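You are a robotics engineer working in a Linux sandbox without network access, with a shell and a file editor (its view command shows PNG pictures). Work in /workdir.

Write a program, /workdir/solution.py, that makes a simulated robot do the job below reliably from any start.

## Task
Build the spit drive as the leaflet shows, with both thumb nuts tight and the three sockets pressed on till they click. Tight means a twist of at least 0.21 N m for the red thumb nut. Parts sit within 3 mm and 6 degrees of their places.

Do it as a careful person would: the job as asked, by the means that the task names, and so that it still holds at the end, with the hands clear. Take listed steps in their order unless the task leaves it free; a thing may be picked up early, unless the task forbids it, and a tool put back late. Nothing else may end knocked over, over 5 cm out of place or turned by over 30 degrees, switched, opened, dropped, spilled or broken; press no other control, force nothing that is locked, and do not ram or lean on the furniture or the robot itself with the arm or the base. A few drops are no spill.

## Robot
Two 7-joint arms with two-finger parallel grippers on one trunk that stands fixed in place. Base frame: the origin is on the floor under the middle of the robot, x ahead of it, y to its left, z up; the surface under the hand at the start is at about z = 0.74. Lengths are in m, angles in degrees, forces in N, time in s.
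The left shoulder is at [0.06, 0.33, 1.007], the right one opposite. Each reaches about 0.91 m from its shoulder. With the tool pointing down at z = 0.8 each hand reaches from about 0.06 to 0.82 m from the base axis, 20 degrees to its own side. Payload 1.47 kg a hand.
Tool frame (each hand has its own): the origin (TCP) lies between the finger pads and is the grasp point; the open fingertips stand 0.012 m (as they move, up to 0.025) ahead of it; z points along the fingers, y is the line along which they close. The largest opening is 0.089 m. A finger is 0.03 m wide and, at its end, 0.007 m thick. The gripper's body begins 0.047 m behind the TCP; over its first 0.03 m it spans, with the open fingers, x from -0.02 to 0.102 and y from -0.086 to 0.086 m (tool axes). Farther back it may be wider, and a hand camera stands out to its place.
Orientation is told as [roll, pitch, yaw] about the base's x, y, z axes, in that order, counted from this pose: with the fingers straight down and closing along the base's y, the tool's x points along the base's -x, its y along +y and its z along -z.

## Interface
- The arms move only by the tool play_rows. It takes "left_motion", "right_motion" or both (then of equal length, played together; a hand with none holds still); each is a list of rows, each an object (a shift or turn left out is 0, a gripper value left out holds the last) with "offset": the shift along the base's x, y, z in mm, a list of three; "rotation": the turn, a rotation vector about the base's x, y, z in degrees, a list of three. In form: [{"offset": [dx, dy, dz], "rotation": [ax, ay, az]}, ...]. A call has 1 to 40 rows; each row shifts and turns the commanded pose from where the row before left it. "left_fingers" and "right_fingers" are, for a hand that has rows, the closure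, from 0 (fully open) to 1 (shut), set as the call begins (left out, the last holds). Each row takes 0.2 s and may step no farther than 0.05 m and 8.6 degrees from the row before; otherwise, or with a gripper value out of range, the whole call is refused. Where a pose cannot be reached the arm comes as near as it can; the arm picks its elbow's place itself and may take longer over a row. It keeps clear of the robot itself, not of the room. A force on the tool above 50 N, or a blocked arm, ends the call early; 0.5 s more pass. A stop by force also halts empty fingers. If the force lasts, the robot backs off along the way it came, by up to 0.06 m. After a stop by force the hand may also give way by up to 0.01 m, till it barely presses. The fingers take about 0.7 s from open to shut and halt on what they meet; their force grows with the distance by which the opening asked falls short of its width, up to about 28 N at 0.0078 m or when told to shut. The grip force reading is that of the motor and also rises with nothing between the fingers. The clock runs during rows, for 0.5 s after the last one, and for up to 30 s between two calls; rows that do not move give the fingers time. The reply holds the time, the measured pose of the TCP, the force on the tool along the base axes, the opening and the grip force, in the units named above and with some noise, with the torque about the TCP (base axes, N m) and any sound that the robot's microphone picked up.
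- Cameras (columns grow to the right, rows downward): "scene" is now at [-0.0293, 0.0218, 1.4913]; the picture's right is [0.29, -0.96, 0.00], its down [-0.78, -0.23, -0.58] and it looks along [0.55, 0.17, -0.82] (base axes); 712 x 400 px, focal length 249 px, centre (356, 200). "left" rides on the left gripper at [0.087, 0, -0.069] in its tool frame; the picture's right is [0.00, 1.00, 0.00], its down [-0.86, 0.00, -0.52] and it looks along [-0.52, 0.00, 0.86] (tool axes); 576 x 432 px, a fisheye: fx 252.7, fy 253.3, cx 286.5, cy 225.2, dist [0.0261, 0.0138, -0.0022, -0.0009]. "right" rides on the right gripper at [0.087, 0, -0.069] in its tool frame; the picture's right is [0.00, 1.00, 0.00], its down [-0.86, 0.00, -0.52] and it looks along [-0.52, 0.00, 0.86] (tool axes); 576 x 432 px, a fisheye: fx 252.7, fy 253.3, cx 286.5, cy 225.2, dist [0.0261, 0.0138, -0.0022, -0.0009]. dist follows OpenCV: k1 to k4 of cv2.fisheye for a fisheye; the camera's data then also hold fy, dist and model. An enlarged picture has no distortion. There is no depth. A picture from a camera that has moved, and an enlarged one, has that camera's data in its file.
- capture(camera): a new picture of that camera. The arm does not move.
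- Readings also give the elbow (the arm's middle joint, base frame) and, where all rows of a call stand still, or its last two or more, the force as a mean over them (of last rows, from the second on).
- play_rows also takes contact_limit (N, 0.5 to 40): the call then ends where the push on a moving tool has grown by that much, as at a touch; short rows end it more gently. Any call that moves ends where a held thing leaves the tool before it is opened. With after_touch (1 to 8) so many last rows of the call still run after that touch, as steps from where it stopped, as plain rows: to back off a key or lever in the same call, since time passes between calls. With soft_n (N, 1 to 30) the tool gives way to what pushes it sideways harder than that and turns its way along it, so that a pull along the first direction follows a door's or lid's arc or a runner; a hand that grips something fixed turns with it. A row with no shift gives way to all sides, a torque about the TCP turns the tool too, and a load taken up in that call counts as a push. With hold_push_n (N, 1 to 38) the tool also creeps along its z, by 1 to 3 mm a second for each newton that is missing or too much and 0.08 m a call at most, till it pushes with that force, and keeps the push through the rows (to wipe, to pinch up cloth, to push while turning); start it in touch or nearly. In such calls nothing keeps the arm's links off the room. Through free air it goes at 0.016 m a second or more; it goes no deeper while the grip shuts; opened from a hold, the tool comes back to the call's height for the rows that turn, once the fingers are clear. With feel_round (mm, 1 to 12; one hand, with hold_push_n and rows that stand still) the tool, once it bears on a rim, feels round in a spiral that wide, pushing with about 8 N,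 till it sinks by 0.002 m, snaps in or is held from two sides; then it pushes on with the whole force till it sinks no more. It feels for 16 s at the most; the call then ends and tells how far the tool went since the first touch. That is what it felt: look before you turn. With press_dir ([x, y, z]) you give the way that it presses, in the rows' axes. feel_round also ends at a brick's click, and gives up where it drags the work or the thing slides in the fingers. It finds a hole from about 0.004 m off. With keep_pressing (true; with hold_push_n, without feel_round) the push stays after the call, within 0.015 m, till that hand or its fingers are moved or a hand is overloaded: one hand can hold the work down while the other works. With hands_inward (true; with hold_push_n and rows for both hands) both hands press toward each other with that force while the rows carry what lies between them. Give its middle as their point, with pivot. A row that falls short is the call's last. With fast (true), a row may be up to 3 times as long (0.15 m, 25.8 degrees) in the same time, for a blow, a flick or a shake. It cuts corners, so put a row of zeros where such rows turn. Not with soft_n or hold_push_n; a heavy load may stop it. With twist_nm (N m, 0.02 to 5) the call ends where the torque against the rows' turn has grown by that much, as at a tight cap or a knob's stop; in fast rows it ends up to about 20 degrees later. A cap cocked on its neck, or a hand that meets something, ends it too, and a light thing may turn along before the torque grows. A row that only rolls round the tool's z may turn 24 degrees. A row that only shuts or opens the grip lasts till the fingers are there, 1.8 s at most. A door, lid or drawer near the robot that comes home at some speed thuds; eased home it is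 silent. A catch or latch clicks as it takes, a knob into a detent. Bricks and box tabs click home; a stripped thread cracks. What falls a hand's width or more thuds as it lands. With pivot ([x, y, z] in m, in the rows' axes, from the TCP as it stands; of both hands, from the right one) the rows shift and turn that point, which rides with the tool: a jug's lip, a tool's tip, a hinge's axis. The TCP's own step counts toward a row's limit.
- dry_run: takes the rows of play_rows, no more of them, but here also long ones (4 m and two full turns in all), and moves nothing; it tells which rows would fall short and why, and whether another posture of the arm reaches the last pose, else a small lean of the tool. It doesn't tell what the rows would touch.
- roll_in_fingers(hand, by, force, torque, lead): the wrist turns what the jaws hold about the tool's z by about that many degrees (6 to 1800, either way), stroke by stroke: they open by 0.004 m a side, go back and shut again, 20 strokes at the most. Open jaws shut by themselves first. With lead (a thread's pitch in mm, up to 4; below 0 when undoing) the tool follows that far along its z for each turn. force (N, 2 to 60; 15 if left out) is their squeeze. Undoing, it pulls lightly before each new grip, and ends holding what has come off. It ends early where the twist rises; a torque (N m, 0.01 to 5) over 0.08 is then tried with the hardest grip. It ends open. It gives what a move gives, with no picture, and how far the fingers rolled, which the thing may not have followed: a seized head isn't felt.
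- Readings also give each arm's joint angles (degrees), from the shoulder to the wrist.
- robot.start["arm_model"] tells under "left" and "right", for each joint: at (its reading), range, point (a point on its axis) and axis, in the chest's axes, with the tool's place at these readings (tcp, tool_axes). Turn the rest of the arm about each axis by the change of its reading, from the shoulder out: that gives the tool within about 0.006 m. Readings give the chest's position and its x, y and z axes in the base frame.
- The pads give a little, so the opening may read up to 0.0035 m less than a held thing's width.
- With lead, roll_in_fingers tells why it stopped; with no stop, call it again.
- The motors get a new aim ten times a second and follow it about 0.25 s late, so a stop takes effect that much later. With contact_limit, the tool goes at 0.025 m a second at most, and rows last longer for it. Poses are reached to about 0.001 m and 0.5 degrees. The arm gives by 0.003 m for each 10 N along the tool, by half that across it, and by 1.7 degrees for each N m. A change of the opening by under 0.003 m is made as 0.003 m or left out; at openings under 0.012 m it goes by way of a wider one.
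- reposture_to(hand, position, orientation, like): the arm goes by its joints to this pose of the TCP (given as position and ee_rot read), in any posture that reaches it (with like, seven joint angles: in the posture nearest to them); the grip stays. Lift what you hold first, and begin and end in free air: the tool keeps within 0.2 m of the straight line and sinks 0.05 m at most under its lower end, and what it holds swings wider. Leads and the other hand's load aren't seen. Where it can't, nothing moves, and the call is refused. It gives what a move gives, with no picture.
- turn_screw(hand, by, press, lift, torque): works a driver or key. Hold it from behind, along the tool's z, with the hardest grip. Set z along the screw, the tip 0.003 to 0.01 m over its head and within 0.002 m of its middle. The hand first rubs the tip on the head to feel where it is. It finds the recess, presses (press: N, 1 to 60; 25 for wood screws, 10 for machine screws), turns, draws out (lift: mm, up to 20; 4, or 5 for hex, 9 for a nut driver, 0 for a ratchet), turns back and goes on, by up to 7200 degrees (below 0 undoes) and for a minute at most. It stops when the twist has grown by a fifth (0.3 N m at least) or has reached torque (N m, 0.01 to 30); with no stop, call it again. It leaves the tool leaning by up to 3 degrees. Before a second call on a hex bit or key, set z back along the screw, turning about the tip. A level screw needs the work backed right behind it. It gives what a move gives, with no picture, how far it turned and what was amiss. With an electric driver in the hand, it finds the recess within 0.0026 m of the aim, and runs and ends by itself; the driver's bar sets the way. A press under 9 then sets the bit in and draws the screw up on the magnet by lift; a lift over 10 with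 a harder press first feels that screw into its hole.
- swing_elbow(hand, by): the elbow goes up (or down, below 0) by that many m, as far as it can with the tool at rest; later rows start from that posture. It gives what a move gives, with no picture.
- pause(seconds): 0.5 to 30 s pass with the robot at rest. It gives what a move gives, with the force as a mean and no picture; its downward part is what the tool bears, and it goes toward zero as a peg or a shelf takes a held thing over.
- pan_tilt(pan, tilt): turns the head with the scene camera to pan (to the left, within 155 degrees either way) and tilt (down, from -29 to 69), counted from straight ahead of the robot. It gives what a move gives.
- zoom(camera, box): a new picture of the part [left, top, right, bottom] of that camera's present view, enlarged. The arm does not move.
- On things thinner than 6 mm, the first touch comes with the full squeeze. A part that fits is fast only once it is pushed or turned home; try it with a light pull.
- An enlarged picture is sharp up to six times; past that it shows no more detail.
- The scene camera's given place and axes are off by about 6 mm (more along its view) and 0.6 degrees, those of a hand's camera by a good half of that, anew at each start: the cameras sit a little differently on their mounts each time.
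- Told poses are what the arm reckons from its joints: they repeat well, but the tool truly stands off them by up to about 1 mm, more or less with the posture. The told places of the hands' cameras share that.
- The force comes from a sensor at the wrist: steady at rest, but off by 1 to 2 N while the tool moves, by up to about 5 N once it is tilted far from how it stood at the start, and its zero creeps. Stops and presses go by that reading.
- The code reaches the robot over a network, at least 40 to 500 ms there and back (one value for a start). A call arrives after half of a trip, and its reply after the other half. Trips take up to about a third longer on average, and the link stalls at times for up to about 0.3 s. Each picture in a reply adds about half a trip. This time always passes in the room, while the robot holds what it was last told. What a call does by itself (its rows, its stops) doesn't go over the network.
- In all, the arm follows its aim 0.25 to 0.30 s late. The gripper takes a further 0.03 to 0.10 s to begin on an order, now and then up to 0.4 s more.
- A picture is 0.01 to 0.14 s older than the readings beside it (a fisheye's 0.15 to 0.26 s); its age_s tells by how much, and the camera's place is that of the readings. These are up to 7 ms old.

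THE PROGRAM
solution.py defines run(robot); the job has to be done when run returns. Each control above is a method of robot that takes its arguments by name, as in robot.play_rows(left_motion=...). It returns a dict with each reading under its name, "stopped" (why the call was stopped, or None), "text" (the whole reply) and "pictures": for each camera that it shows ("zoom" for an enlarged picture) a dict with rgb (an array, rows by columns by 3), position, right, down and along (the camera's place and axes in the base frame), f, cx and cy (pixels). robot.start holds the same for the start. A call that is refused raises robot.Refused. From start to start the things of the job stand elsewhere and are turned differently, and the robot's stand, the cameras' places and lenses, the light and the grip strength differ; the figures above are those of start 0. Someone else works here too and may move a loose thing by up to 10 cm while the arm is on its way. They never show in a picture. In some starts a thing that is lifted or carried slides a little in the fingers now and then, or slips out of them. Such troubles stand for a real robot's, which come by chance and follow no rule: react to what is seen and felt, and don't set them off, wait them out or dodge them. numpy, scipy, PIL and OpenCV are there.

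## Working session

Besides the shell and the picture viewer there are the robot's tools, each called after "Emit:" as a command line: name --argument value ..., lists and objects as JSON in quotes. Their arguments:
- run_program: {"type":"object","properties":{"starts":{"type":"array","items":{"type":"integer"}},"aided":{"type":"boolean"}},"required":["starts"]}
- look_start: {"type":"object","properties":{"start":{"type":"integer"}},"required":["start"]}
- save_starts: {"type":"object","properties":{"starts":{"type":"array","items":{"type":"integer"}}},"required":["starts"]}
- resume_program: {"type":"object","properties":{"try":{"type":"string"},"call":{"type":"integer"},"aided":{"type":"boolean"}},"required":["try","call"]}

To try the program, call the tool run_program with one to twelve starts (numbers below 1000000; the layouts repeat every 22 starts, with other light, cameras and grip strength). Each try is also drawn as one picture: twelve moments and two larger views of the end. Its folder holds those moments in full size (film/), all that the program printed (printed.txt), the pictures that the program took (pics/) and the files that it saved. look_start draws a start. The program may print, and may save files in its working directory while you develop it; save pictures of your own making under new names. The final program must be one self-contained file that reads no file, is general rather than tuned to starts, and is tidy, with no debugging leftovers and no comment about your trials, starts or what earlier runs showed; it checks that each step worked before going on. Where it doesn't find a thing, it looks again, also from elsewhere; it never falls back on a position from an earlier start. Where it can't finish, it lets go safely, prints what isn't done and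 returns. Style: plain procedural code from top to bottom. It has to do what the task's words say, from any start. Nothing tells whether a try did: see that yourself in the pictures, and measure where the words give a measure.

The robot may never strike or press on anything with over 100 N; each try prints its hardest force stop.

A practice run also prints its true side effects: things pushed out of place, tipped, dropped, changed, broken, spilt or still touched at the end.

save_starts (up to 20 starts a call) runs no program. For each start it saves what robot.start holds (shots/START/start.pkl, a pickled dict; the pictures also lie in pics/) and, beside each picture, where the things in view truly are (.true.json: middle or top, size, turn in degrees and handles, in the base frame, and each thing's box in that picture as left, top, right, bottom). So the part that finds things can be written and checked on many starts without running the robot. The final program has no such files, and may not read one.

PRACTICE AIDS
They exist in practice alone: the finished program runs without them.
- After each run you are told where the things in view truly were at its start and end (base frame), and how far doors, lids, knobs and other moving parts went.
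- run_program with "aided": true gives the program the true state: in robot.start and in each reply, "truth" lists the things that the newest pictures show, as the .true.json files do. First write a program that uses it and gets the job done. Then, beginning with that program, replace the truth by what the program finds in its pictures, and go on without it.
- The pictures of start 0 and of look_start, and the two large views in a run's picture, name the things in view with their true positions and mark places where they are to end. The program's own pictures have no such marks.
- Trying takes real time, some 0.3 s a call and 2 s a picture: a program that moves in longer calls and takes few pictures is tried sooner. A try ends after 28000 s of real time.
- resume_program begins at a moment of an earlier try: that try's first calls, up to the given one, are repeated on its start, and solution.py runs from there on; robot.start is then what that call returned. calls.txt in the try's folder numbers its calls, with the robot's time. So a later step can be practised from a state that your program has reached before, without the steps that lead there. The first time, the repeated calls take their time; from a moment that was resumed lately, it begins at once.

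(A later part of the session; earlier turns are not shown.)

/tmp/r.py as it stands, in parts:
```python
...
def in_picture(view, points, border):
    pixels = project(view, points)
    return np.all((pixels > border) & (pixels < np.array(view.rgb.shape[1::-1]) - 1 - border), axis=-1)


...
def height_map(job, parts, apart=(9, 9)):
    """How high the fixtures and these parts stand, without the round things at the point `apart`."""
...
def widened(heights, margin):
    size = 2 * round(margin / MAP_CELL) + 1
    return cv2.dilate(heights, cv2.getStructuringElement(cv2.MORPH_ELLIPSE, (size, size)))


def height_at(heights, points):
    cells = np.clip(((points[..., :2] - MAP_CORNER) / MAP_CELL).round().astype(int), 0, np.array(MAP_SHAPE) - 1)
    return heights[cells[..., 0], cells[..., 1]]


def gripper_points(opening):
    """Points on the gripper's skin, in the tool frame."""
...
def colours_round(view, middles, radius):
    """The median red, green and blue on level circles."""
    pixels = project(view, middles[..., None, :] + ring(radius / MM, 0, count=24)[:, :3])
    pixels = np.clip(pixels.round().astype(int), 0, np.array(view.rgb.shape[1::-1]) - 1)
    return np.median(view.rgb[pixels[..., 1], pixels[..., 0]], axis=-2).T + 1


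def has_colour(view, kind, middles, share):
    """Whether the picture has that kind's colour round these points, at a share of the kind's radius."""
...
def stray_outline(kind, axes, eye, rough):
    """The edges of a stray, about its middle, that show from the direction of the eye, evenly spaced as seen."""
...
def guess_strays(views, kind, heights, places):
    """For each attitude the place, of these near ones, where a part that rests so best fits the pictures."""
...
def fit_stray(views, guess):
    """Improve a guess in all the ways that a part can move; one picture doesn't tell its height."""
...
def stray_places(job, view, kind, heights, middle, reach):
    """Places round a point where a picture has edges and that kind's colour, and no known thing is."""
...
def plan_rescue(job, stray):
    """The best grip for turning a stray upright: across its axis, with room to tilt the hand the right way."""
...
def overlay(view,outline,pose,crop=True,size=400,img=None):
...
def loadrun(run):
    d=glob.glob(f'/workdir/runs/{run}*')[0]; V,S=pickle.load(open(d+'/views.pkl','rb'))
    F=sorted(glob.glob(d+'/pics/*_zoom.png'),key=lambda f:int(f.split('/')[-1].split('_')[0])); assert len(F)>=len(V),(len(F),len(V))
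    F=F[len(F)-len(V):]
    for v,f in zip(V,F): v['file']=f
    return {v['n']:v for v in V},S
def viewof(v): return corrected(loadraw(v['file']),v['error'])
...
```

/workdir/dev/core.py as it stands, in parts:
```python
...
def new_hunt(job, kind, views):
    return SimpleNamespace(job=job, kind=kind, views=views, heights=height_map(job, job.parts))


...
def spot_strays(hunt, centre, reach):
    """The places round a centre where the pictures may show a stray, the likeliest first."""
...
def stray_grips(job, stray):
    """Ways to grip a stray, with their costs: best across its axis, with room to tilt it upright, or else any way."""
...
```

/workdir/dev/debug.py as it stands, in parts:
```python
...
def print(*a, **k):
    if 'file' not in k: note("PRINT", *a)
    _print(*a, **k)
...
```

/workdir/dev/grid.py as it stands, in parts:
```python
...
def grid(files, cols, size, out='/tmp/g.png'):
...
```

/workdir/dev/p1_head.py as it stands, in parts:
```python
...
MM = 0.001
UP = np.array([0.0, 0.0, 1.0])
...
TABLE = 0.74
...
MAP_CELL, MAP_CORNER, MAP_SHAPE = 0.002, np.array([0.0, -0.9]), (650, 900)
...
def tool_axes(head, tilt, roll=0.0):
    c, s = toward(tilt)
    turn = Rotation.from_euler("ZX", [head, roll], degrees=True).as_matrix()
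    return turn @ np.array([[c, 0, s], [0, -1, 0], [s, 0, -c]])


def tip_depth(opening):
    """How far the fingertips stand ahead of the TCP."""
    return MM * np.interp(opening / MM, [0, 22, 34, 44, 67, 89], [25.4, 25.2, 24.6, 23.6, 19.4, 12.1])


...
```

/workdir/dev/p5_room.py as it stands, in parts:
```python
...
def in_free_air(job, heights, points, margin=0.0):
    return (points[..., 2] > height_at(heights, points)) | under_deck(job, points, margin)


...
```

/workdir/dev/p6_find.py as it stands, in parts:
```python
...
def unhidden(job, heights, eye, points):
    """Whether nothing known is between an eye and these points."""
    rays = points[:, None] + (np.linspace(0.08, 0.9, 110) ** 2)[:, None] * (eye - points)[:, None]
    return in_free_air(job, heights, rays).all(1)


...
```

```bash
cd /workdir/dev; cat debug.py dbg.py off.sh lg.sh lg.py build.sh res.sh x_resume.py; cat t_stray.py | head -50
```

```text
# ======== dev only
import pickle, time, traceback
np.set_printoptions(precision=3, suppress=True, linewidth=200)
LOG = open("log.txt", "w"); JOB = [None]; VIEWS = []; T0 = time.time(); TRUTH = {}
NAME = {"large brass gear": "brass gear", "small white gear": "white gear", "spacer sleeve": "sleeve", "red thumb nut": "thumb nut", "black spit socket": "socket", "blue bearing bar": "bar"}
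COUNT = [0]
def fmt(a):
    if isinstance(a, (float, np.floating)): return f"{a:.2f}"
    return str(a)
def note(*a):
    print(f"#{COUNT[0]} {JOB[0].reading['clock']:.0f}s", *map(fmt, a), file=LOG, flush=True)
_print = print
def print(*a, **k):
    if 'file' not in k: note("PRINT", *a)
    _print(*a, **k)
_call = call
def call(job, control, **arguments):
    JOB[0] = job; COUNT[0] += 1
    try: r = _call(job, control, **arguments)
    except job.robot.Refused as e:
        COUNT[0] -= 1; note("  REFUSED", control, e); raise
    if control not in ("zoom", "capture", "pan_tilt"):
        h = arguments.get("hand") or ("left" if "left_motion" in arguments else "right")
        opts = {k: (round(v, 2) if isinstance(v, float) else v) for k, v in arguments.items() if "motion" not in k and k not in ("position", "orientation", "like", "press_dir")}
        p = pose_of(job, h); extra = [l for l in r["text"].split("\n") if l.startswith(("heard", "stopped"))]
        note("   .", control[:4], h[0], len(arguments.get(h + "_motion", [])), opts, np.round(p * [1000, 1000, 1000, 1, 1], 1), "F", job.reading[h + "_force"], "w", job.reading[h + "_opening"], "J", np.round(job.reading[h + "_joint angles"]).astype(int), [e[:110] for e in extra] or "")
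    return r
_look = look
def look(job, camera, point, radius):
    v = _look(job, camera, point, radius)
    VIEWS.append(dict(n=COUNT[0], camera=camera, error=job.camera_error[camera].copy(), pose=None if camera == "scene" else pose_of(job, camera), truth=job.reading.get("truth"),
                      base=getattr(job, "base", None), held=job.held and dict(kind=job.held.part.kind, offset=job.held.offset, yaw=job.held.yaw, tilt=job.held.tilt)))
    return v
def state(job):
    return {k: v for k, v in vars(job).items() if k not in ("robot", "lens", "reading")}
_move_part = move_part
def move_part(job, kind, turn):
    STATES[COUNT[0]] = pickle.dumps(state(job))
    note("== move_part", kind, turn)
    return _move_part(job, kind, turn)
STATES = {}
_notice = notice
def notice(job, view):
    _notice(job, view)
    note("  parts", " ".join(f"{p.kind[:2]}({p.foot[0]*1000:.0f},{p.foot[1]*1000:.0f},{p.quality:.2f})" for p in job.parts if p.post is None))
_run = run
def run(robot):
    try: _run(robot)
    except Exception: note("EXC", traceback.format_exc()); _print(traceback.format_exc()[-300:])
    note("END real", time.time() - T0)
    pickle.dump((VIEWS, STATES), open("views.pkl", "wb"))
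import sys, json, pickle, glob, time
sys.path.insert(0,'/workdir/dev')
from grid import grid
from PIL import Image
np.set_printoptions(precision=2,suppress=True,linewidth=170)
def loadraw(f):
    c=json.load(open(f[:-4]+'.json'))
    c={k:(np.array(v) if isinstance(v,list) else v) for k,v in c.items()}
    c['rgb']=np.array(Image.open(f).convert('RGB')); return c
def overlay(view,outline,pose,crop=True,size=400,img=None):
    o=placed(outline,pose[3]); mid=UP*outline[:,2].mean()
    P=(o[:,:3]-mid)@Rotation.from_euler('y',pose[4] if len(pose)>4 else 0,degrees=True).as_matrix().T+mid+pose[:3]
    uv=project(view,P)
    if not crop:
        im=view.rgb.copy() if img is None else img
        for u in uv: cv2.circle(im,tuple(np.round(u).astype(int).tolist()),1,(0,255,255),-1)
        return im
    c=(uv.min(0)+uv.max(0))/2; h=(uv.max(0)-uv.min(0)).max()*0.6; k=size/2/h
    im=cv2.warpAffine(view.rgb,np.float32([[k,0,size/2-k*c[0]],[0,k,size/2-k*c[1]]]),(size,size),flags=cv2.INTER_CUBIC)
    for u in (uv-c)*k+size/2: cv2.circle(im,tuple(np.round(u*8).astype(int).tolist()),10,(0,255,255),-1,cv2.LINE_AA,3)
    return im
def loadrun(run):
    d=glob.glob(f'/workdir/runs/{run}*')[0]; V,S=pickle.load(open(d+'/views.pkl','rb'))
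    F=sorted(glob.glob(d+'/pics/*_zoom.png'),key=lambda f:int(f.split('/')[-1].split('_')[0])); assert len(F)>=len(V),(len(F),len(V))
    F=F[len(F)-len(V):]
    for v,f in zip(V,F): v['file']=f
    return {v['n']:v for v in V},S
def viewof(v): return corrected(loadraw(v['file']),v['error'])
#!/bin/bash
cd /workdir; cat dev/core.py dev/dbg.py $1 > /tmp/r.py; shift; python3 /tmp/r.py "$@"
#!/bin/bash
# short log of a run
for d in /workdir/runs/$1*; do echo "--- $d"; grep -v "   \. \|  parts\|== move" $d/log.txt | python3 /workdir/dev/lg.py $2; done
import sys,re
ARG=' '.join(sys.argv[1:]); full='full' in ARG; N=0
for l in sys.stdin:
    l=l.rstrip(); w=l.split(); nums=[float(x) for x in re.findall(r'-?\d+\.\d*(?:e[-+]\d+)?',l)]
    tag=w[2] if len(w)>2 and l[0]=='#' else ''
    if not full:
        if tag=='plan' and 'RELAY' not in l and nums[-1]<45 and abs(nums[4])<20: continue
        if tag=='grip' and sum(x*x for x in nums[:3])**.5<2.0 and abs(nums[4])<2.2 and abs(nums[3])<3.5 and nums[5]>0.42: continue
        if tag=='touch' and abs(nums[0])<1.5: continue
        if tag=='base' and nums[-1]>0.35: continue
        if tag=='calib' and w[4]=='6' and int(w[6])>0.8*int(w[5]): continue
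        if tag=='measure' and sum(x*x for x in nums[:3])**.5<(15 if 'bar' in l else 4) and nums[-1]>(0.42 if 'brass' in l else 0.6): continue
        if tag=='seat' and nums[4]<0.33 and nums[-1]<0.36: continue
        if tag=='hunch' or tag=='stray' and nums[-1]<0.4 or tag in('touch','help') and abs(nums[-1])<50 and 'v' not in ARG: continue
        if tag=='way' and not any(nums[:3]) and w[-1]=='0': continue
        if tag=='press' and 'True' in l and abs(nums[0]-5)<2: continue
        if tag=='push' and 'True' in l: continue
        if tag=='seat' and nums[4]>0.5 and (abs(nums[2])<3 or 'nut' in l and abs(nums[2]-7.3)<2 or 'socket' in l and abs(nums[2]-5)<2.5) and not ('brass' in l and abs(nums[3])>4): continue
    N+=1
    if N<=30 or full or 'END' in l or 'EXC' in l: print(re.sub(' +',' ',l)[:150])
#!/bin/bash
cd /workdir/dev
cat p1_head.py p2_move.py p3_cam.py p4_wire.py p5_room.py p6_find.py p6b_stray.py p7_work.py > core.py
cat core.py "$@" > ../solution.py
python3 -m py_compile ../solution.py && rm -rf ../__pycache__
#!/bin/bash
# res.sh RUNFOLDER CALL : build a solution that goes on from the state saved at that call
cd /workdir/dev; sed "s/^RESUME = .*/RESUME = (\"$1\", $2)/" x_resume.py > /tmp/x_res.py; ./build.sh debug.py /tmp/x_res.py $3
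# ======== resume from a saved state (dev only)
import sys
RESUME = ("RUN", 0)
def run(robot):
    V, S = pickle.load(open(f"/workdir/runs/{RESUME[0]}/views.pkl", "rb"))
    job = SimpleNamespace(**pickle.loads(S[RESUME[1]]))
    job.robot, job.reading = robot, dict(robot.start)
    job.lens = dict(pickle.load(open(f"/workdir/shots/{int(RESUME[0].split('start')[1].split('_')[0]) % 22 % 20}/start.pkl", "rb"))["pictures"])
    JOB[0] = job
    call(job, "pause", seconds=0.5)
    try:
        try: assemble(job)
        except (Trouble, robot.Refused) as trouble: print(f"Giving up: {trouble}.")
        wind_up(job); print("undone", undone(job))
    except Exception: note("EXC", traceback.format_exc()); _print(traceback.format_exc()[-300:])
    pickle.dump((VIEWS, STATES), open("views.pkl", "wb"))
def note(*a): pass
def draw(view,s,size=200):
    o=stray_outline(s.kind,s.axes,view.position-s.middle,False)
    o=np.c_[o,np.zeros(len(o))]
    im=overlay(view,o,np.r_[s.middle,0],size=size)
    cv2.putText(im,f"{s.quality:.2f} L{np.degrees(np.arccos(s.axes[2,2])):.0f} z{s.middle[2]*1000:.0f}",(2,14),0,0.5,(255,0,255),1)
    return im
V,S=loadrun('021_start14')
job=SimpleNamespace(**pickle.loads(S[max(S)]))
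job.parts=[p for p in job.parts if p.kind=='bar']+[new_part('socket',np.array([.528,-.151,TABLE]),0),new_part('sleeve',np.array([.635,.306,TABLE]),0),new_part('brass gear',np.array([.699,.327,TABLE]),0)]
ims=[]
for arg in sys.argv[1:]:
    n,kind=arg.split(':'); view=viewof(V[int(n)]); kind=[k for k in KINDS if k.startswith(kind)][0]
    t=time.time(); strays,g=spot_strays(job,view,kind)
    print(n,kind,round(time.time()-t,1),'s',len(g),np.sort([x.quality for x in g])[::-1][:8])
    ims+=[draw(view,s) for s in strays[:4]]+[np.zeros((200,200,3),np.uint8)]*(4-len(strays[:4]))
grid(ims,8,200)
```

```bash
cd /workdir; cat > dev/t_s2.py <<'EOF'
def note(*a): print('   ',*a)
def draw(view,s,size=200):
    o=stray_outline(s.kind,s.axes,view.position-s.middle,False)
    o=np.c_[o,np.zeros(len(o))]
    im=overlay(view,o,np.r_[s.middle,0],size=size)
    cv2.putText(im,f"{s.quality:.2f} L{np.degrees(np.arccos(s.axes[2,2])):.0f} z{s.middle[2]*1000:.0f}",(2,14),0,0.5,(255,0,255),1)
    return im
NAME = {"large brass gear": "brass gear", "small white gear": "white gear", "spacer sleeve": "sleeve", "red thumb nut": "thumb nut", "black spit socket": "socket", "blue bearing bar": "bar"}
def jobof(S,n):
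    k=max(c for c in S if c<=n)
    job=SimpleNamespace(**pickle.loads(S[k]))
    for a,b in dict(lost={},cleared=[],searches=0).items():
        if not hasattr(job,a): setattr(job,a,b)
    for p in job.parts:
        if not hasattr(p,'doubtful'): p.doubtful=False
    return job
EOF
cat > /tmp/t.py <<'EOF'
exec(open('/workdir/dev/t_s2.py').read())
for run,lo,hi in (('024_start12',215,260),('024_start9',590,660)):
    V,S=loadrun(run)
    print(run,sorted(S))
    for n,v in V.items():
        if lo<=n<=hi:
            print(n,v['camera'],None if v['pose'] is None else (v['pose']*[1000,1000,1000,1,1]).round(), [(NAME[t['name']],t['centre'],t.get('tilt')) for t in v['truth'] or [] if t['name'] in NAME and abs(t.get('tilt') or 0)>5])
EOF
dev/off.sh /tmp/t.py
```

```text
024_start12 [51, 71, 89, 110, 130, 150, 170, 186, 232, 294, 352, 366, 410]
216 left [ 726.  430. 1030.    4.   22.] [('sleeve', [0.49, 0.011, 0.749], 90)]
218 left [ 513.  119.  920. -125.    0.] [('sleeve', [0.49, 0.011, 0.749], 90)]
220 left [513. 119. 920. -25.   0.] [('sleeve', [0.49, 0.011, 0.749], 90)]
222 left [513. 119. 920.  75.   0.] [('sleeve', [0.49, 0.011, 0.749], 90)]
224 left [ 465.  431. 1030.    7.   22.] [('sleeve', [0.49, 0.011, 0.749], 90)]
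226 left [ 624.  210.  920. -112.    0.] [('sleeve', [0.49, 0.011, 0.749], 90)]
228 left [624. 211. 920. -12.  -0.] [('sleeve', [0.49, 0.011, 0.749], 90)]
230 left [624. 211. 920.  88.  -0.] [('sleeve', [0.49, 0.011, 0.749], 90)]
232 left [ 465.  131. 1030.  -13.   22.] [('sleeve', [0.49, 0.011, 0.749], 90)]
234 left [ 497.   20.  920. -135.   -0.] [('sleeve', [0.49, 0.011, 0.749], 90)]
236 left [498.  20. 920. -35.  -0.] [('sleeve', [0.49, 0.011, 0.749], 90)]
238 left [496.  20. 920.  65.   0.] [('sleeve', [0.49, 0.011, 0.749], 90)]
242 right [ 626. -167.  910.   16.    0.] [('sleeve', [0.49, 0.011, 0.749], 90)]
246 left [ 417.   20. 1030.  -20.   22.] [('sleeve', [0.49, 0.011, 0.749], 90)]
250 left [ 613.   64.  921. -125.   -0.] [('sleeve', [0.49, 0.011, 0.749], 90)]
252 left [613.  64. 919. -26.   0.] [('sleeve', [0.49, 0.011, 0.749], 90)]
254 left [613.  64. 920.  74.   0.] [('sleeve', [0.49, 0.011, 0.749], 90)]
256 left [ 725.  130. 1030.   -8.   22.] [('sleeve', [0.49, 0.011, 0.749], 90)]
258 left [ 499.   11.  920. -136.   -0.] [('sleeve', [0.49, 0.011, 0.749], 90)]
260 left [498.  11. 920. -36.   0.] [('sleeve', [0.49, 0.011, 0.749], 90)]
024_start9 [51, 69, 88, 105, 122, 140, 159, 181, 199, 319, 331, 360, 445, 506, 567, 636, 697, 764, 825, 886, 947, 1008]
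591 right [ 465. -309. 1030.    2.   22.] [('thumb nut', [0.583, 0.241, 0.749], 180)]
593 right [ 465.   -8. 1031.   19.   22.] [('thumb nut', [0.583, 0.241, 0.749], 180)]
597 left [ 721.  232. 1030.   66.   22.] [('thumb nut', [0.583, 0.241, 0.749], 180)]
601 left [ 722.  530. 1030.   78.   22.] [('thumb nut', [0.583, 0.241, 0.749], 180)]
603 left [ 465.  531. 1030.   83.   22.] [('thumb nut', [0.583, 0.241, 0.749], 180)]
605 left [ 465.  231. 1030.   63.   22.] [('thumb nut', [0.583, 0.241, 0.749], 180)]
609 left [ 641.   35. 1030.   57.   22.] [('thumb nut', [0.583, 0.241, 0.749], 180)]
613 right [ 725. -309. 1031.   71.   22.] [('thumb nut', [0.583, 0.241, 0.749], 180)]
615 right [ 465. -309. 1029.   72.   22.] [('thumb nut', [0.583, 0.241, 0.749], 180)]
617 right [ 465.   -8. 1031.   89.   22.] [('thumb nut', [0.583, 0.241, 0.749], 180)]
622 scene None [('thumb nut', [0.583, 0.241, 0.749], 180)]
625 scene None [('thumb nut', [0.583, 0.241, 0.749], 180)]
627 left [ 563.  222.  919. -112.   -0.] [('thumb nut', [0.583, 0.241, 0.749], 180)]
629 left [563. 220. 921. -12.  -0.] [('thumb nut', [0.583, 0.241, 0.749], 180)]
631 left [563. 220. 920.  88.   0.] [('thumb nut', [0.583, 0.241, 0.749], 180)]
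636 scene None [('thumb nut', [0.583, 0.241, 0.749], 180)]
638 right [626. -69. 910.  25.  -0.] [('thumb nut', [0.583, 0.241, 0.749], 180)]
642 left [ 170.  560. 1030.   32.   22.] [('thumb nut', [0.583, 0.241, 0.749], 180)]
644 left [ 725.  232. 1030.   -4.   22.] [('thumb nut', [0.583, 0.241, 0.749], 180)]
648 left [ 725.  531. 1030.    8.   22.] [('thumb nut', [0.583, 0.241, 0.749], 180)]
650 left [ 465.  531. 1029.   13.   22.] [('thumb nut', [0.583, 0.241, 0.749], 180)]
652 left [ 466.  231. 1031.   -7.   22.] [('thumb nut', [0.583, 0.241, 0.749], 180)]
654 left [ 721.   -6. 1030.  -13.   22.] [('thumb nut', [0.583, 0.241, 0.749], 180)]
658 right [ 726. -310. 1030.    1.   22.] [('thumb nut', [0.583, 0.241, 0.749], 180)]
660 right [ 466. -309. 1029.    2.   22.] [('thumb nut', [0.583, 0.241, 0.749], 180)]
```

```bash
cd /workdir; cat > /tmp/t.py <<'EOF'
exec(open('/workdir/dev/t_s2.py').read())
ims=[]
for run,ns,kind,pt in (('024_start12',(234,236,238),'sleeve',[.495,.015,.75]),('024_start12',(250,252,254),'sleeve',[.613,.064,.80]),('024_start9',(627,629,631),'thumb nut',[.575,.235,.75])):
    V,S=loadrun(run); job=jobof(S,ns[0]); job.held=None
    views=[viewof(V[n]) for n in ns]
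    hunt=new_hunt(job,kind,views); t=time.time()
    g=guess_strays(hunt,np.array(pt),0.03); t1=time.time()
    strays=sorted([fit_stray(hunt,x) for x in g[:10]],key=lambda s:-s.quality)
    print(run,len(g),'t',t1-t,time.time()-t1,[(round(s.quality,2),(s.middle*1000).round(),s.axes[:,2]) for s in strays[:2]])
    if strays:
        ims+=[draw(v,strays[0],260) for v in views]
        t=time.time()
        try:
            p=plan_rescue(job,strays[0]); print('plan',p.hand,p.take*[1000,1000,1000,1,1],(p.before-p.take)[:3]*1000,p.turn,p.opening,p.skew,p.cost,time.time()-t)
        except Trouble as e: print(e,time.time()-t)
grid(ims,3,260)
EOF
dev/off.sh /tmp/t.py
```

```text
024_start12 61 t 0.2852935791015625 1.8473920822143555 [(np.float64(0.24), array([491.,  22., 739.]), array([-0.92, -0.05,  0.38])), (np.float64(0.22), array([496.,  11., 768.]), array([-0.73,  0.65,  0.19]))]
there is no room to take the fallen sleeve 0.5248565673828125
024_start12 61 t 0.3217296600341797 1.9079251289367676 [(np.float64(0.29), array([625.,  71., 822.]), array([-0.4 , -0.79,  0.47])), (np.float64(0.28), array([630.,  74., 807.]), array([-0.46, -0.63,  0.62]))]
plan right [620.43  61.96 830.8   63.16  50.  ] [ 0.  0. 10.] -62.01499255880009 0.03900000000000001 4.441967476191224e-16 -26.82623924733175 0.7605345249176025
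024_start9 124 t 0.2927885055541992 1.9535493850708008 [(np.float64(0.61), array([583., 242., 746.]), array([-0.07,  0.07,  0.99])), (np.float64(0.58), array([584., 242., 745.]), array([ 0.14, -0.04, -0.99]))]
there is no room to take the fallen thumb nut 0.531226396560669
```

View /tmp/g.png

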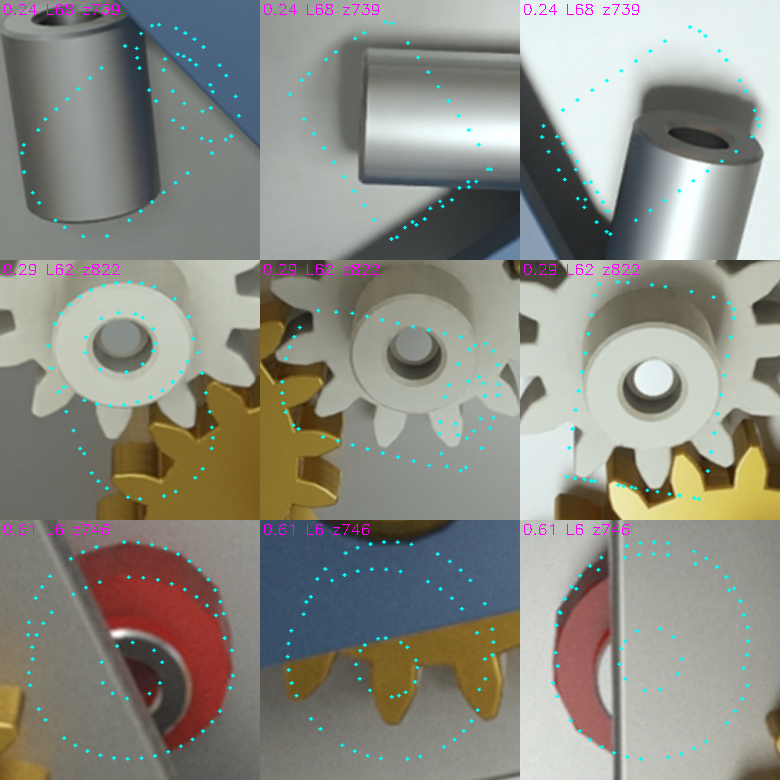

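```bash
cd /workdir; cat > /tmp/t.py <<'EOF'
exec(open('/workdir/dev/t_s2.py').read())
V,S=loadrun('024_start12'); job=jobof(S,234); job.held=None
print([(p.kind,(p.foot*1000).round(),p.post) for p in job.parts], job.rest, job.base)
views=[viewof(V[n]) for n in (234,236,238)]
hunt=new_hunt(job,'sleeve',views)
P=np.array([[.49,.011,.752],[.492,.011,.752],[.488,.013,.752]])
print(stray_places(hunt,P))
for v in views: print(has_colour(v,'sleeve',P,0.5), colours_round(v,P,0.005).T[0], colours_round(v,P,0.045).T[0], unhidden(job,hunt.heights,v.position,P), height_at(hunt.heights,P))
g=guess_strays(hunt,np.array([.495,.015,.75]),0.03)
for x in g[:10]: print(x.quality,x.middle*1000,x.axes[:,2])
EOF
dev/off.sh /tmp/t.py
```

```text
[('bar', array([459., -74., 754.]), None), ('thumb nut', array([ 703., -177.,  740.]), None), ('socket', array([ 857., -272.,  740.]), None), ('socket', array([ 556., -486.,  740.]), None), ('thumb nut', array([ 494., -333.,  740.]), None), ('socket', array([ 512., -392.,  740.]), None), ('brass gear', array([625., 124., 789.]), 5), ('brass gear', array([626.,  11., 789.]), 3), ('brass gear', array([ 626., -102.,  790.]), 1), ('white gear', array([626.,  68., 790.]), 4), ('white gear', array([625., -46., 792.]), 2), ('sleeve', array([625., 189., 789.]), 6), ('sleeve', array([497.,  21., 740.]), None)] [ 0.46 -0.07 89.67] [ 0.63  0.01 90.15]
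(array([[0.49, 0.01, 0.75],
       [0.49, 0.01, 0.75]]), array([[ True,  True],
       [ True, False],
       [False, False]]))
[ True  True  True] [132.  135.  130.5] [120.  124.5 135. ] [ True  True  True] [0.74 0.77 0.74]
[ True  True  True] [172.5 179.  176.5] [143.  149.  164.5] [ True  True False] [0.74 0.77 0.74]
[ True  True  True] [173.  179.5 178. ] [211.5 219.  217. ] [False False False] [0.74 0.77 0.74]
0.34311071038246155 [497.5   35.   756.64] [-0.92  0.    0.38]
0.3414832170193012 [495.    32.5  781.01] [-0.71  0.    0.71]
0.31373897424110997 [495.    17.5  766.97] [0.46 0.8  0.38]
0.30594552938754743 [500.   15.  775.5] [-0.81  0.59  0.  ]
0.29485798799074614 [495.   32.5 769.8] [ 0.71 -0.59  0.38]
0.2832594972390395 [495.    32.5  781.01] [-0.64  0.31  0.71]
0.2811143260735732 [495.    32.5  779.75] [-0.87  0.32  0.38]
0.26152235658272455 [485.    15.   774.23] [ 0.81 -0.59  0.  ]
0.25930450512812686 [485.    22.5  774.58] [ 0.16 -0.91  0.38]
0.25189172763090867 [500.    15.   781.91] [-0.16  0.69  0.71]
```

```bash
cd /workdir; cat > /tmp/t.py <<'EOF'
exec(open('/workdir/dev/t_s2.py').read())
ims=[]
for run,ns,kind,pt in (('024_start12',(234,236,238),'sleeve',[.495,.015,.75]),('024_start9',(627,629,631),'thumb nut',[.575,.235,.75])):
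    V,S=loadrun(run); job=jobof(S,ns[0]); job.held=None
    job.parts=[p for p in job.parts if p.kind!=kind or p.post is not None]
    views=[viewof(V[n]) for n in ns]
    hunt=new_hunt(job,kind,views); t=time.time()
    g=guess_strays(hunt,np.array(pt),0.03); t1=time.time()
    strays=sorted([fit_stray(hunt,x) for x in g[:10]],key=lambda s:-s.quality)
    print(run,len(g),'t',t1-t,time.time()-t1,[(round(s.quality,2),(s.middle*1000).round(),s.axes[:,2]) for s in strays[:2]], job.base)
    if strays:
        ims+=[draw(v,strays[0],260) for v in views]
        t=time.time()
        try:
            p=plan_rescue(job,strays[0]); print('plan',p.hand,p.take*[1000,1000,1000,1,1],(p.before-p.take)[:3]*1000,p.turn,p.opening,p.skew,p.cost,time.time()-t)
        except Trouble as e: print(e,time.time()-t, len(list(stray_grips(job,strays[0]))))
grid(ims,3,260)
EOF
dev/off.sh /tmp/t.py
```

```text
024_start12 61 t 0.31386828422546387 1.7603189945220947 [(np.float64(0.67), array([491.,  12., 750.]), array([-0.61, -0.79,  0.05])), (np.float64(0.66), array([491.,  12., 749.]), array([-0.6 , -0.8 ,  0.03]))] [ 0.63  0.01 90.15]
plan left [505.87  10.07 767.2   -7.4    0.  ] [ 0.  0. 90.] 0 0.05202358040363261 0.8650125755198875 180.2418660695393 0.5195016860961914
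024_start9 124 t 0.3056144714355469 1.925173282623291 [(np.float64(0.61), array([583., 242., 746.]), array([-0.07,  0.07,  0.99])), (np.float64(0.58), array([584., 242., 745.]), array([ 0.14, -0.04, -0.99]))] [ 0.63  0.11 90.08]
there is no room to take the fallen thumb nut 0.5337479114532471 0
```

```bash
cd /workdir; cat > /tmp/t.py <<'EOF'
exec(open('/workdir/dev/t_s2.py').read())
V,S=loadrun('024_start9'); job=jobof(S,627); job.held=None
kind='thumb nut'
job.parts=[p for p in job.parts if p.kind!=kind or p.post is not None]
print(job.base*[1000,1000,1],job.rest*[1000,1000,1],[(p.kind,(p.foot*1000).round(),p.post) for p in job.parts])
H=height_map(job,job.parts)
im=np.clip((H-TABLE)*2500+ (H>TABLE)*50,0,255).astype(np.uint8)[150:450,300:700]
im=cv2.cvtColor(im,cv2.COLOR_GRAY2RGB); c=((np.array([.583,.242])-MAP_CORNER)/MAP_CELL-[150,300]).astype(int)
cv2.circle(im,(int(c[1]),int(c[0])),7,(255,0,0),1)
Image.fromarray(cv2.resize(im[::-1,::-1],None,fx=2,fy=2)).save('/tmp/g.png')
wide=widened(H,3*MM); contact=np.array([.583,.242,.746])
for head in (-45,-30,-15,0,15,30,45):
  row=[]
  for tilt in (40,50,60,65,70):
    best=(999,)
    for aside in np.arange(-15,16,2.5)*MM:
      for depth in (0.012,0.007,0.004,0.001):
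        axes=tool_axes(head,tilt); pts=gripper_points(0.038)
        place=contact-np.array([aside,0,tip_depth(0.03)-depth])@axes.T
        skin=place+pts@axes.T
        bad=~in_free_air(job,wide,skin-1.5*MM*UP,3*MM)
        if bad.sum()<best[0]: best=(int(bad.sum()),round(aside*1000),round(depth*1000),(pts[bad][:1]*1000).round().tolist())
    row.append(best)
  print(head,row)
EOF
dev/off.sh /tmp/t.py
```

```text
[625.29 111.13  90.08] [521.23  73.25  96.75] [('socket', array([ 528., -247.,  740.]), None), ('socket', array([403.,  64., 740.]), None), ('brass gear', array([626., 223., 790.]), 5), ('brass gear', array([626., 110., 789.]), 3), ('brass gear', array([626.,  -4., 789.]), 1), ('white gear', array([626., 166., 788.]), 4), ('white gear', array([626.,  53., 793.]), 2), ('sleeve', array([625., 288., 788.]), 6), ('sleeve', array([626., -68., 788.]), 0), ('bar', array([626., 110., 815.]), 3), ('thumb nut', array([625., 288., 824.]), 6), ('socket', array([ 602., -394.,  740.]), None)]
-45 [(27, -2, 1, [[-16.0, -19.0, 22.0]]), (23, -12, 1, [[-16.0, -47.0, -28.0]]), (20, -15, 4, [[-16.0, -47.0, -28.0]]), (20, -15, 4, [[-16.0, -43.0, -25.0]]), (19, -15, 4, [[-16.0, -43.0, -25.0]])]
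-30 [(18, -10, 1, [[-16.0, -50.0, -31.0]]), (15, -12, 1, [[-8.0, -50.0, -31.0]]), (13, -12, 1, [[0.0, -50.0, -31.0]]), (13, -12, 1, [[8.0, -40.0, -22.0]]), (10, -15, 1, [[8.0, -43.0, -25.0]])]
-15 [(12, -2, 1, [[-16.0, -19.0, 22.0]]), (10, -10, 1, [[-16.0, -22.0, 24.0]]), (5, -12, 1, [[16.0, -19.0, -9.0]]), (4, -12, 1, [[16.0, -19.0, -4.0]]), (5, -15, 4, [[16.0, -19.0, -9.0]])]
0 [(10, -8, 1, [[-16.0, -22.0, 24.0]]), (6, -5, 1, [[-16.0, -19.0, 22.0]]), (4, -12, 1, [[16.0, -19.0, -4.0]]), (4, -12, 1, [[-57.0, 20.0, -84.0]]), (4, -15, 1, [[-57.0, 20.0, -84.0]])]
15 [(12, -2, 1, [[-16.0, -19.0, 22.0]]), (10, -10, 1, [[-16.0, -22.0, 24.0]]), (5, -12, 1, [[16.0, 19.0, -9.0]]), (7, -12, 1, [[16.0, 19.0, -4.0]]), (8, -15, 1, [[16.0, 19.0, -4.0]])]
30 [(19, -2, 1, [[-16.0, -19.0, 22.0]]), (17, -5, 1, [[-16.0, -19.0, 22.0]]), (14, -15, 4, [[0.0, 50.0, -31.0]]), (13, -15, 1, [[8.0, 36.0, -18.0]]), (11, -15, 1, [[8.0, 43.0, -25.0]])]
45 [(40, -2, 1, [[-16.0, -19.0, 22.0]]), (29, -5, 1, [[-16.0, -19.0, 22.0]]), (26, -10, 1, [[-16.0, -22.0, 24.0]]), (26, -12, 1, [[-8.0, 67.0, -58.0]]), (30, -15, 4, [[0.0, 67.0, -48.0]])]
```

View /tmp/g.png

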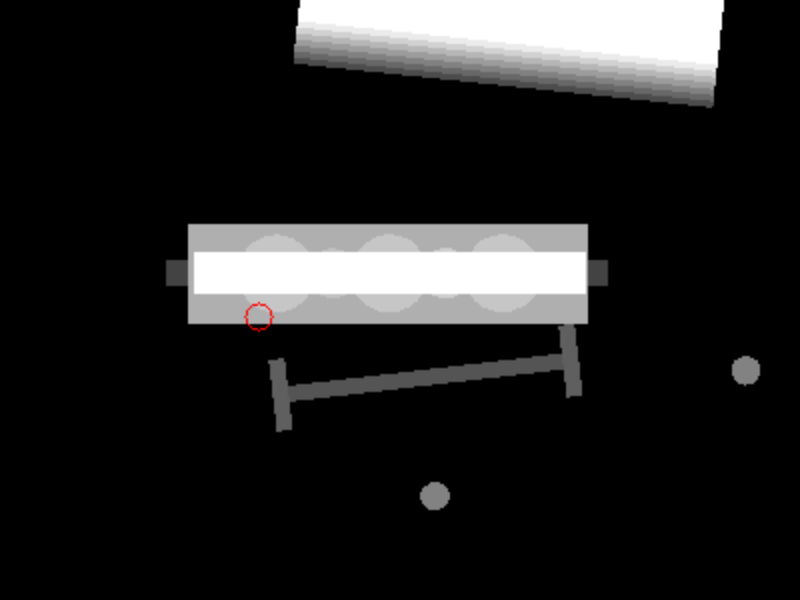

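```bash
cd /workdir/runs; for d in 01[3-9]* 02*; do [ -f $d/log.txt ] && echo "$d takes=$(grep -c ' plan ' $d/log.txt) slips=$(grep -c 'left the tool' $d/log.txt) $(grep 'PRINT' $d/log.txt | grep -i 'slip' | cut -c1-60 | head -3 | tr '\n' '|') end: $(tail -1 $d/printed.txt | cut -c1-40)"; done
```

```text
013_start4 takes=14 slips=0  end: the brass gear is not where it was; tryi
016_start12 takes=22 slips=0  end: 
016_start18 takes=17 slips=0  end: the sleeve does not go down over its pos
016_start6 takes=14 slips=0  end: 
016_start8 takes=8 slips=0  end: 
017_start10 takes=0 slips=0  end: n 13
017_start14 takes=0 slips=0  end: n 13
017_start16 takes=0 slips=0  end: n 13
017_start3 takes=0 slips=0  end: n 13
017_start5 takes=0 slips=0  end: n 13
017_start9 takes=0 slips=0  end: 
018_start14 takes=0 slips=0  end: 
019_start10 takes=7 slips=0  end: Not done: bar, thumb nut, socket
019_start12 takes=22 slips=1 #642 1313s PRINT the socket slipped out of the fingers; tryi| end: Not done: socket
020_start12 takes=3 slips=2  end: undone ['socket']
021_start14 takes=0 slips=1  end: 
021_start3 takes=0 slips=0  end: 
022_start10 takes=16 slips=0  end: The spit drive is built.
022_start8 takes=14 slips=0  end: Not done: socket
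023_start10 takes=0 slips=0  end: right ha
024_start12 takes=7 slips=1 #179 321s PRINT the sleeve slipped out of the fingers; tryin| end: Not done: sleeve, bar, thumb nut, socket
024_start16 takes=14 slips=1 #152 253s PRINT the sleeve slipped out of the fingers; tryin| end: The spit drive is built.
024_start8 takes=23 slips=1 #322 854s PRINT the socket slipped out of the fingers; tryin| end: Not done: socket
024_start9 takes=11 slips=1 #209 431s PRINT the thumb nut slipped out of the fingers; tr| end: Not done: thumb nut, socket
025_start9 takes=0 slips=0  end: 
026_start9 takes=0 slips=0  end: 
```

```bash
cd /workdir/runs; for d in 019_start12 024_start12 024_start16 024_start8 024_start9; do echo "-- $d"; grep -B4 'left the tool' $d/log.txt | grep -v ' parts' | sed 's/ F \[.*w / w /; s/ J .*\] / /' | cut -c1-190; grep -m1 ' stray ' $d/log.txt | cut -c1-120; done; cat /workdir/dev/p4_wire.py | head -5
```

```text
-- 019_start12
#638 1309s    . play l 1 {'contact_limit': 5} [ 625.5  124.7  861.3 -120.3    0.1] w 0.04 
#639 1309s    . play l 1 {'contact_limit': 5} [ 625.4  124.5  862.4 -120.8   -0.3] w 0.04 
#640 1310s    . play l 1 {'contact_limit': 5} [ 626.2  123.7  861.7 -120.3    0.4] w 0.04 
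#641 1311s    . play l 1 {'left_fingers': 1.0} [ 625.4  124.   861.5 -120.3    0.4] w 0.03 
#642 1313s    . play l 4 {} [ 626.   123.8  911.4 -120.3    0.1] w the measured one']
-- 024_start12
#175 314s    . play r 1 {'right_fingers': 0.67} [525.9  23.8 910.2  35.9  -3.9] w 0.03 
#176 316s    . play r 3 {} [525.1  23.9 828.3  36.3  -4.1] w 0.03 
#177 318s    . play r 2 {'contact_limit': 5} [525.2  23.7 772.2  35.9  -4.2] w 0.03 
#178 319s    . play r 1 {'right_fingers': 1.0} [525.2  23.7 772.3  35.8  -4.2] w 0.02 
#179 321s    . play r 23 {} [522.6 -16.2 807.5  47.1  -4.1] w the measured one']
#194 354s stray sleeve [ 352.119 -318.237  748.5  ] [-0.942 -0.06  -0.33 ] 0.29
-- 024_start16
#148 245s    . play l 1 {'left_fingers': 0.67} [528.8 387.3 910.2   6.2  -3.7] w 0.03 
#149 246s    . play l 3 {} [528.7 386.1 828.2   5.9  -4.1] w 0.03 
#150 249s    . play l 2 {'contact_limit': 5} [528.3 386.7 772.3   5.9  -4. ] w 0.03 
#151 250s    . play l 1 {'left_fingers': 1.0} [528.2 386.7 772.2   5.9  -4. ] w 0.02 
#152 253s    . play l 28 {} [495.1 339.7 807.7 -40.4  -4.1] w the measured one']
#193 322s stray sleeve [204.775  57.716 759.5  ] [-0.982 -0.029  0.186] 0.22
-- 024_start8
#318 844s    . play r 1 {'right_fingers': 0.58} [ 532.9 -358.8  910.2   -2.4   -0.4] w 0.04 
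#319 845s    . play r 3 {} [ 533.4 -358.2  825.8   -2.     0.1] w 0.04 
#320 848s    . play r 2 {'contact_limit': 5} [ 533.3 -358.3  773.    -2.     0.1] w 0.04 
#321 849s    . play r 1 {'right_fingers': 1.0} [ 533.4 -358.4  773.3   -2.     0.1] w 0.03 
#322 854s    . play r 38 {} [ 457.6 -130.5  808.5   17.5   -0.1] w the measured one']
#341 899s stray socket [ 426.654 -130.341  753.5  ] [-0.269  0.963  0.005] 0.85
-- 024_start9
#205 418s    . play l 1 {'contact_limit': 5} [ 657.8 -174.7  774.2  -41.6   24.1] w 0.04 
#206 420s    . play l 1 {'contact_limit': 5} [ 657.7 -174.5  774.   -42.1   24.5] w 0.04 
#207 421s    . play l 1 {'contact_limit': 5} [ 657.3 -173.4  773.7  -42.1   23.8] w 0.04 
#208 422s    . play l 1 {'left_fingers': 1.0} [ 657.4 -173.4  774.   -42.1   23.8] w 0.03 
#209 431s    . play l 40 {} [512.1 285.7 819.3  -6.3  24. ] w the measured one']
#226 474s stray thumb nut [359.605 468.122 751.   ] [0.978 0.023 0.209] 0.29
# ---------------------------------------------------------------- outlines
# An outline is an array of edge points about a thing's foot: place, direction, and whether the
# point goes round with the thing's yaw.

def edge_points(places, directions, spins):
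```

```bash
cd /workdir; cat > /tmp/t.py <<'EOF'
exec(open('/workdir/dev/t_s2.py').read())
V,S=loadrun('024_start12'); job=jobof(S,234); job.held=None
job.parts=[p for p in job.parts if p.kind!='sleeve' or p.post is not None]
for ns,c,reach in (((232,),job.base,(0.35,0.65)),((246,),job.base,(0.35,0.65)),((232,246),np.array([.52,-.016,.75]),(0.125,0.125))):
    t=time.time(); r=spot_strays(new_hunt(job,'sleeve',[viewof(V[n]) for n in ns]),c,reach); print(ns,time.time()-t,len(r))
V,S=loadrun('024_start9'); job=jobof(S,627); job.held=None
for ns,c,reach in (((605,),job.base,(0.35,0.65)),((625,),job.base,(0.35,0.65)),((622,),job.base,(0.35,0.65))):
    t=time.time(); r=spot_strays(new_hunt(job,'thumb nut',[viewof(V[n]) for n in ns]),c,reach); print(ns,time.time()-t,len(r))
EOF
dev/off.sh /tmp/t.py
```

```text
    hunch sleeve 1.15[ 696. -159.  771.] 1.03[626.  76. 830.] 0.93[361. -41. 750.] 0.92[623. -44. 829.]
(232,) 4.084410190582275 8
    hunch sleeve 1.06[ 493. -306.  759.] 0.98[621.  66. 830.] 0.97[ 626. -101.  809.] 0.97[ 508. -351.  767.]
(246,) 4.222110271453857 8
    hunch sleeve 0.91[622. -98. 809.] 0.86[628. 129. 809.] 0.79[628. -51. 819.] 0.78[615.  69. 830.]
(232, 246) 3.0991623401641846 6
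    hunch thumb nut 0.95[580. 241. 753.] 0.63[343. 544. 755.] 0.61[323. 609. 755.] 0.61[255. 546. 755.]
(605,) 1.6523807048797607 1
    hunch thumb nut 1.15[578. 229. 753.] 0.81[333. 494. 755.] 0.72[345. 551. 755.] 0.68[573. 236. 805.]
(625,) 1.4309594631195068 3
    hunch thumb nut 1.12[575. 226. 753.] 0.71[343. 331. 755.] 0.68[343. 269. 755.] 0.67[578.  81. 755.]
(622,) 1.427567481994629 2
```

```bash
cd /workdir; cat > /tmp/t.py <<'EOF'
exec(open('/workdir/dev/t_s2.py').read())
V,S=loadrun('024_start12'); job=jobof(S,234); job.held=None
job.parts=[p for p in job.parts if p.kind!='sleeve' or p.post is not None]
ims=[]
for n in (232,246):
    v=viewof(V[n]); hunt=new_hunt(job,'sleeve',[v]); P=np.array([[.49,.011,.752]])
    print(in_picture(v,P,8), has_colour(v,'sleeve',P,0.5), colours_round(v,P,0.005).T[0], colours_round(v,P,0.045).T[0], unhidden(job,hunt.heights,v.position,P),stray_places(hunt,P))
    g=guess_strays(hunt,P[0],0.025); print([(round(x.quality,2),(x.middle*1000).round()) for x in g[:3]])
    s=fit_stray(hunt,g[0]) if g else None
    if s: print(s.quality); ims.append(draw(v,s,300))
    ims.append(v.rgb)
grid(ims,2,400)
EOF
dev/off.sh /tmp/t.py
```

```text
[ True] [ True] [163.5 171.5 171. ] [203.  210.5 208.5] [ True] (array([[0.49, 0.01, 0.75]]), array([[ True]]))
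[(np.float64(0.42), array([498.,  21., 753.])), (np.float64(0.4), array([495.,  18., 767.])), (np.float64(0.38), array([492.,  21., 770.]))]
0.46310113026545596
[ True] [ True] [143.5 146.5 141.5] [160.5 165.5 161.5] [ True] (array([[0.49, 0.01, 0.75]]), array([[ True]]))
[(np.float64(0.41), array([490.,  13., 770.])), (np.float64(0.38), array([492., -14., 767.])), (np.float64(0.34), array([490.,  21., 774.]))]
0.4797234902015099
```

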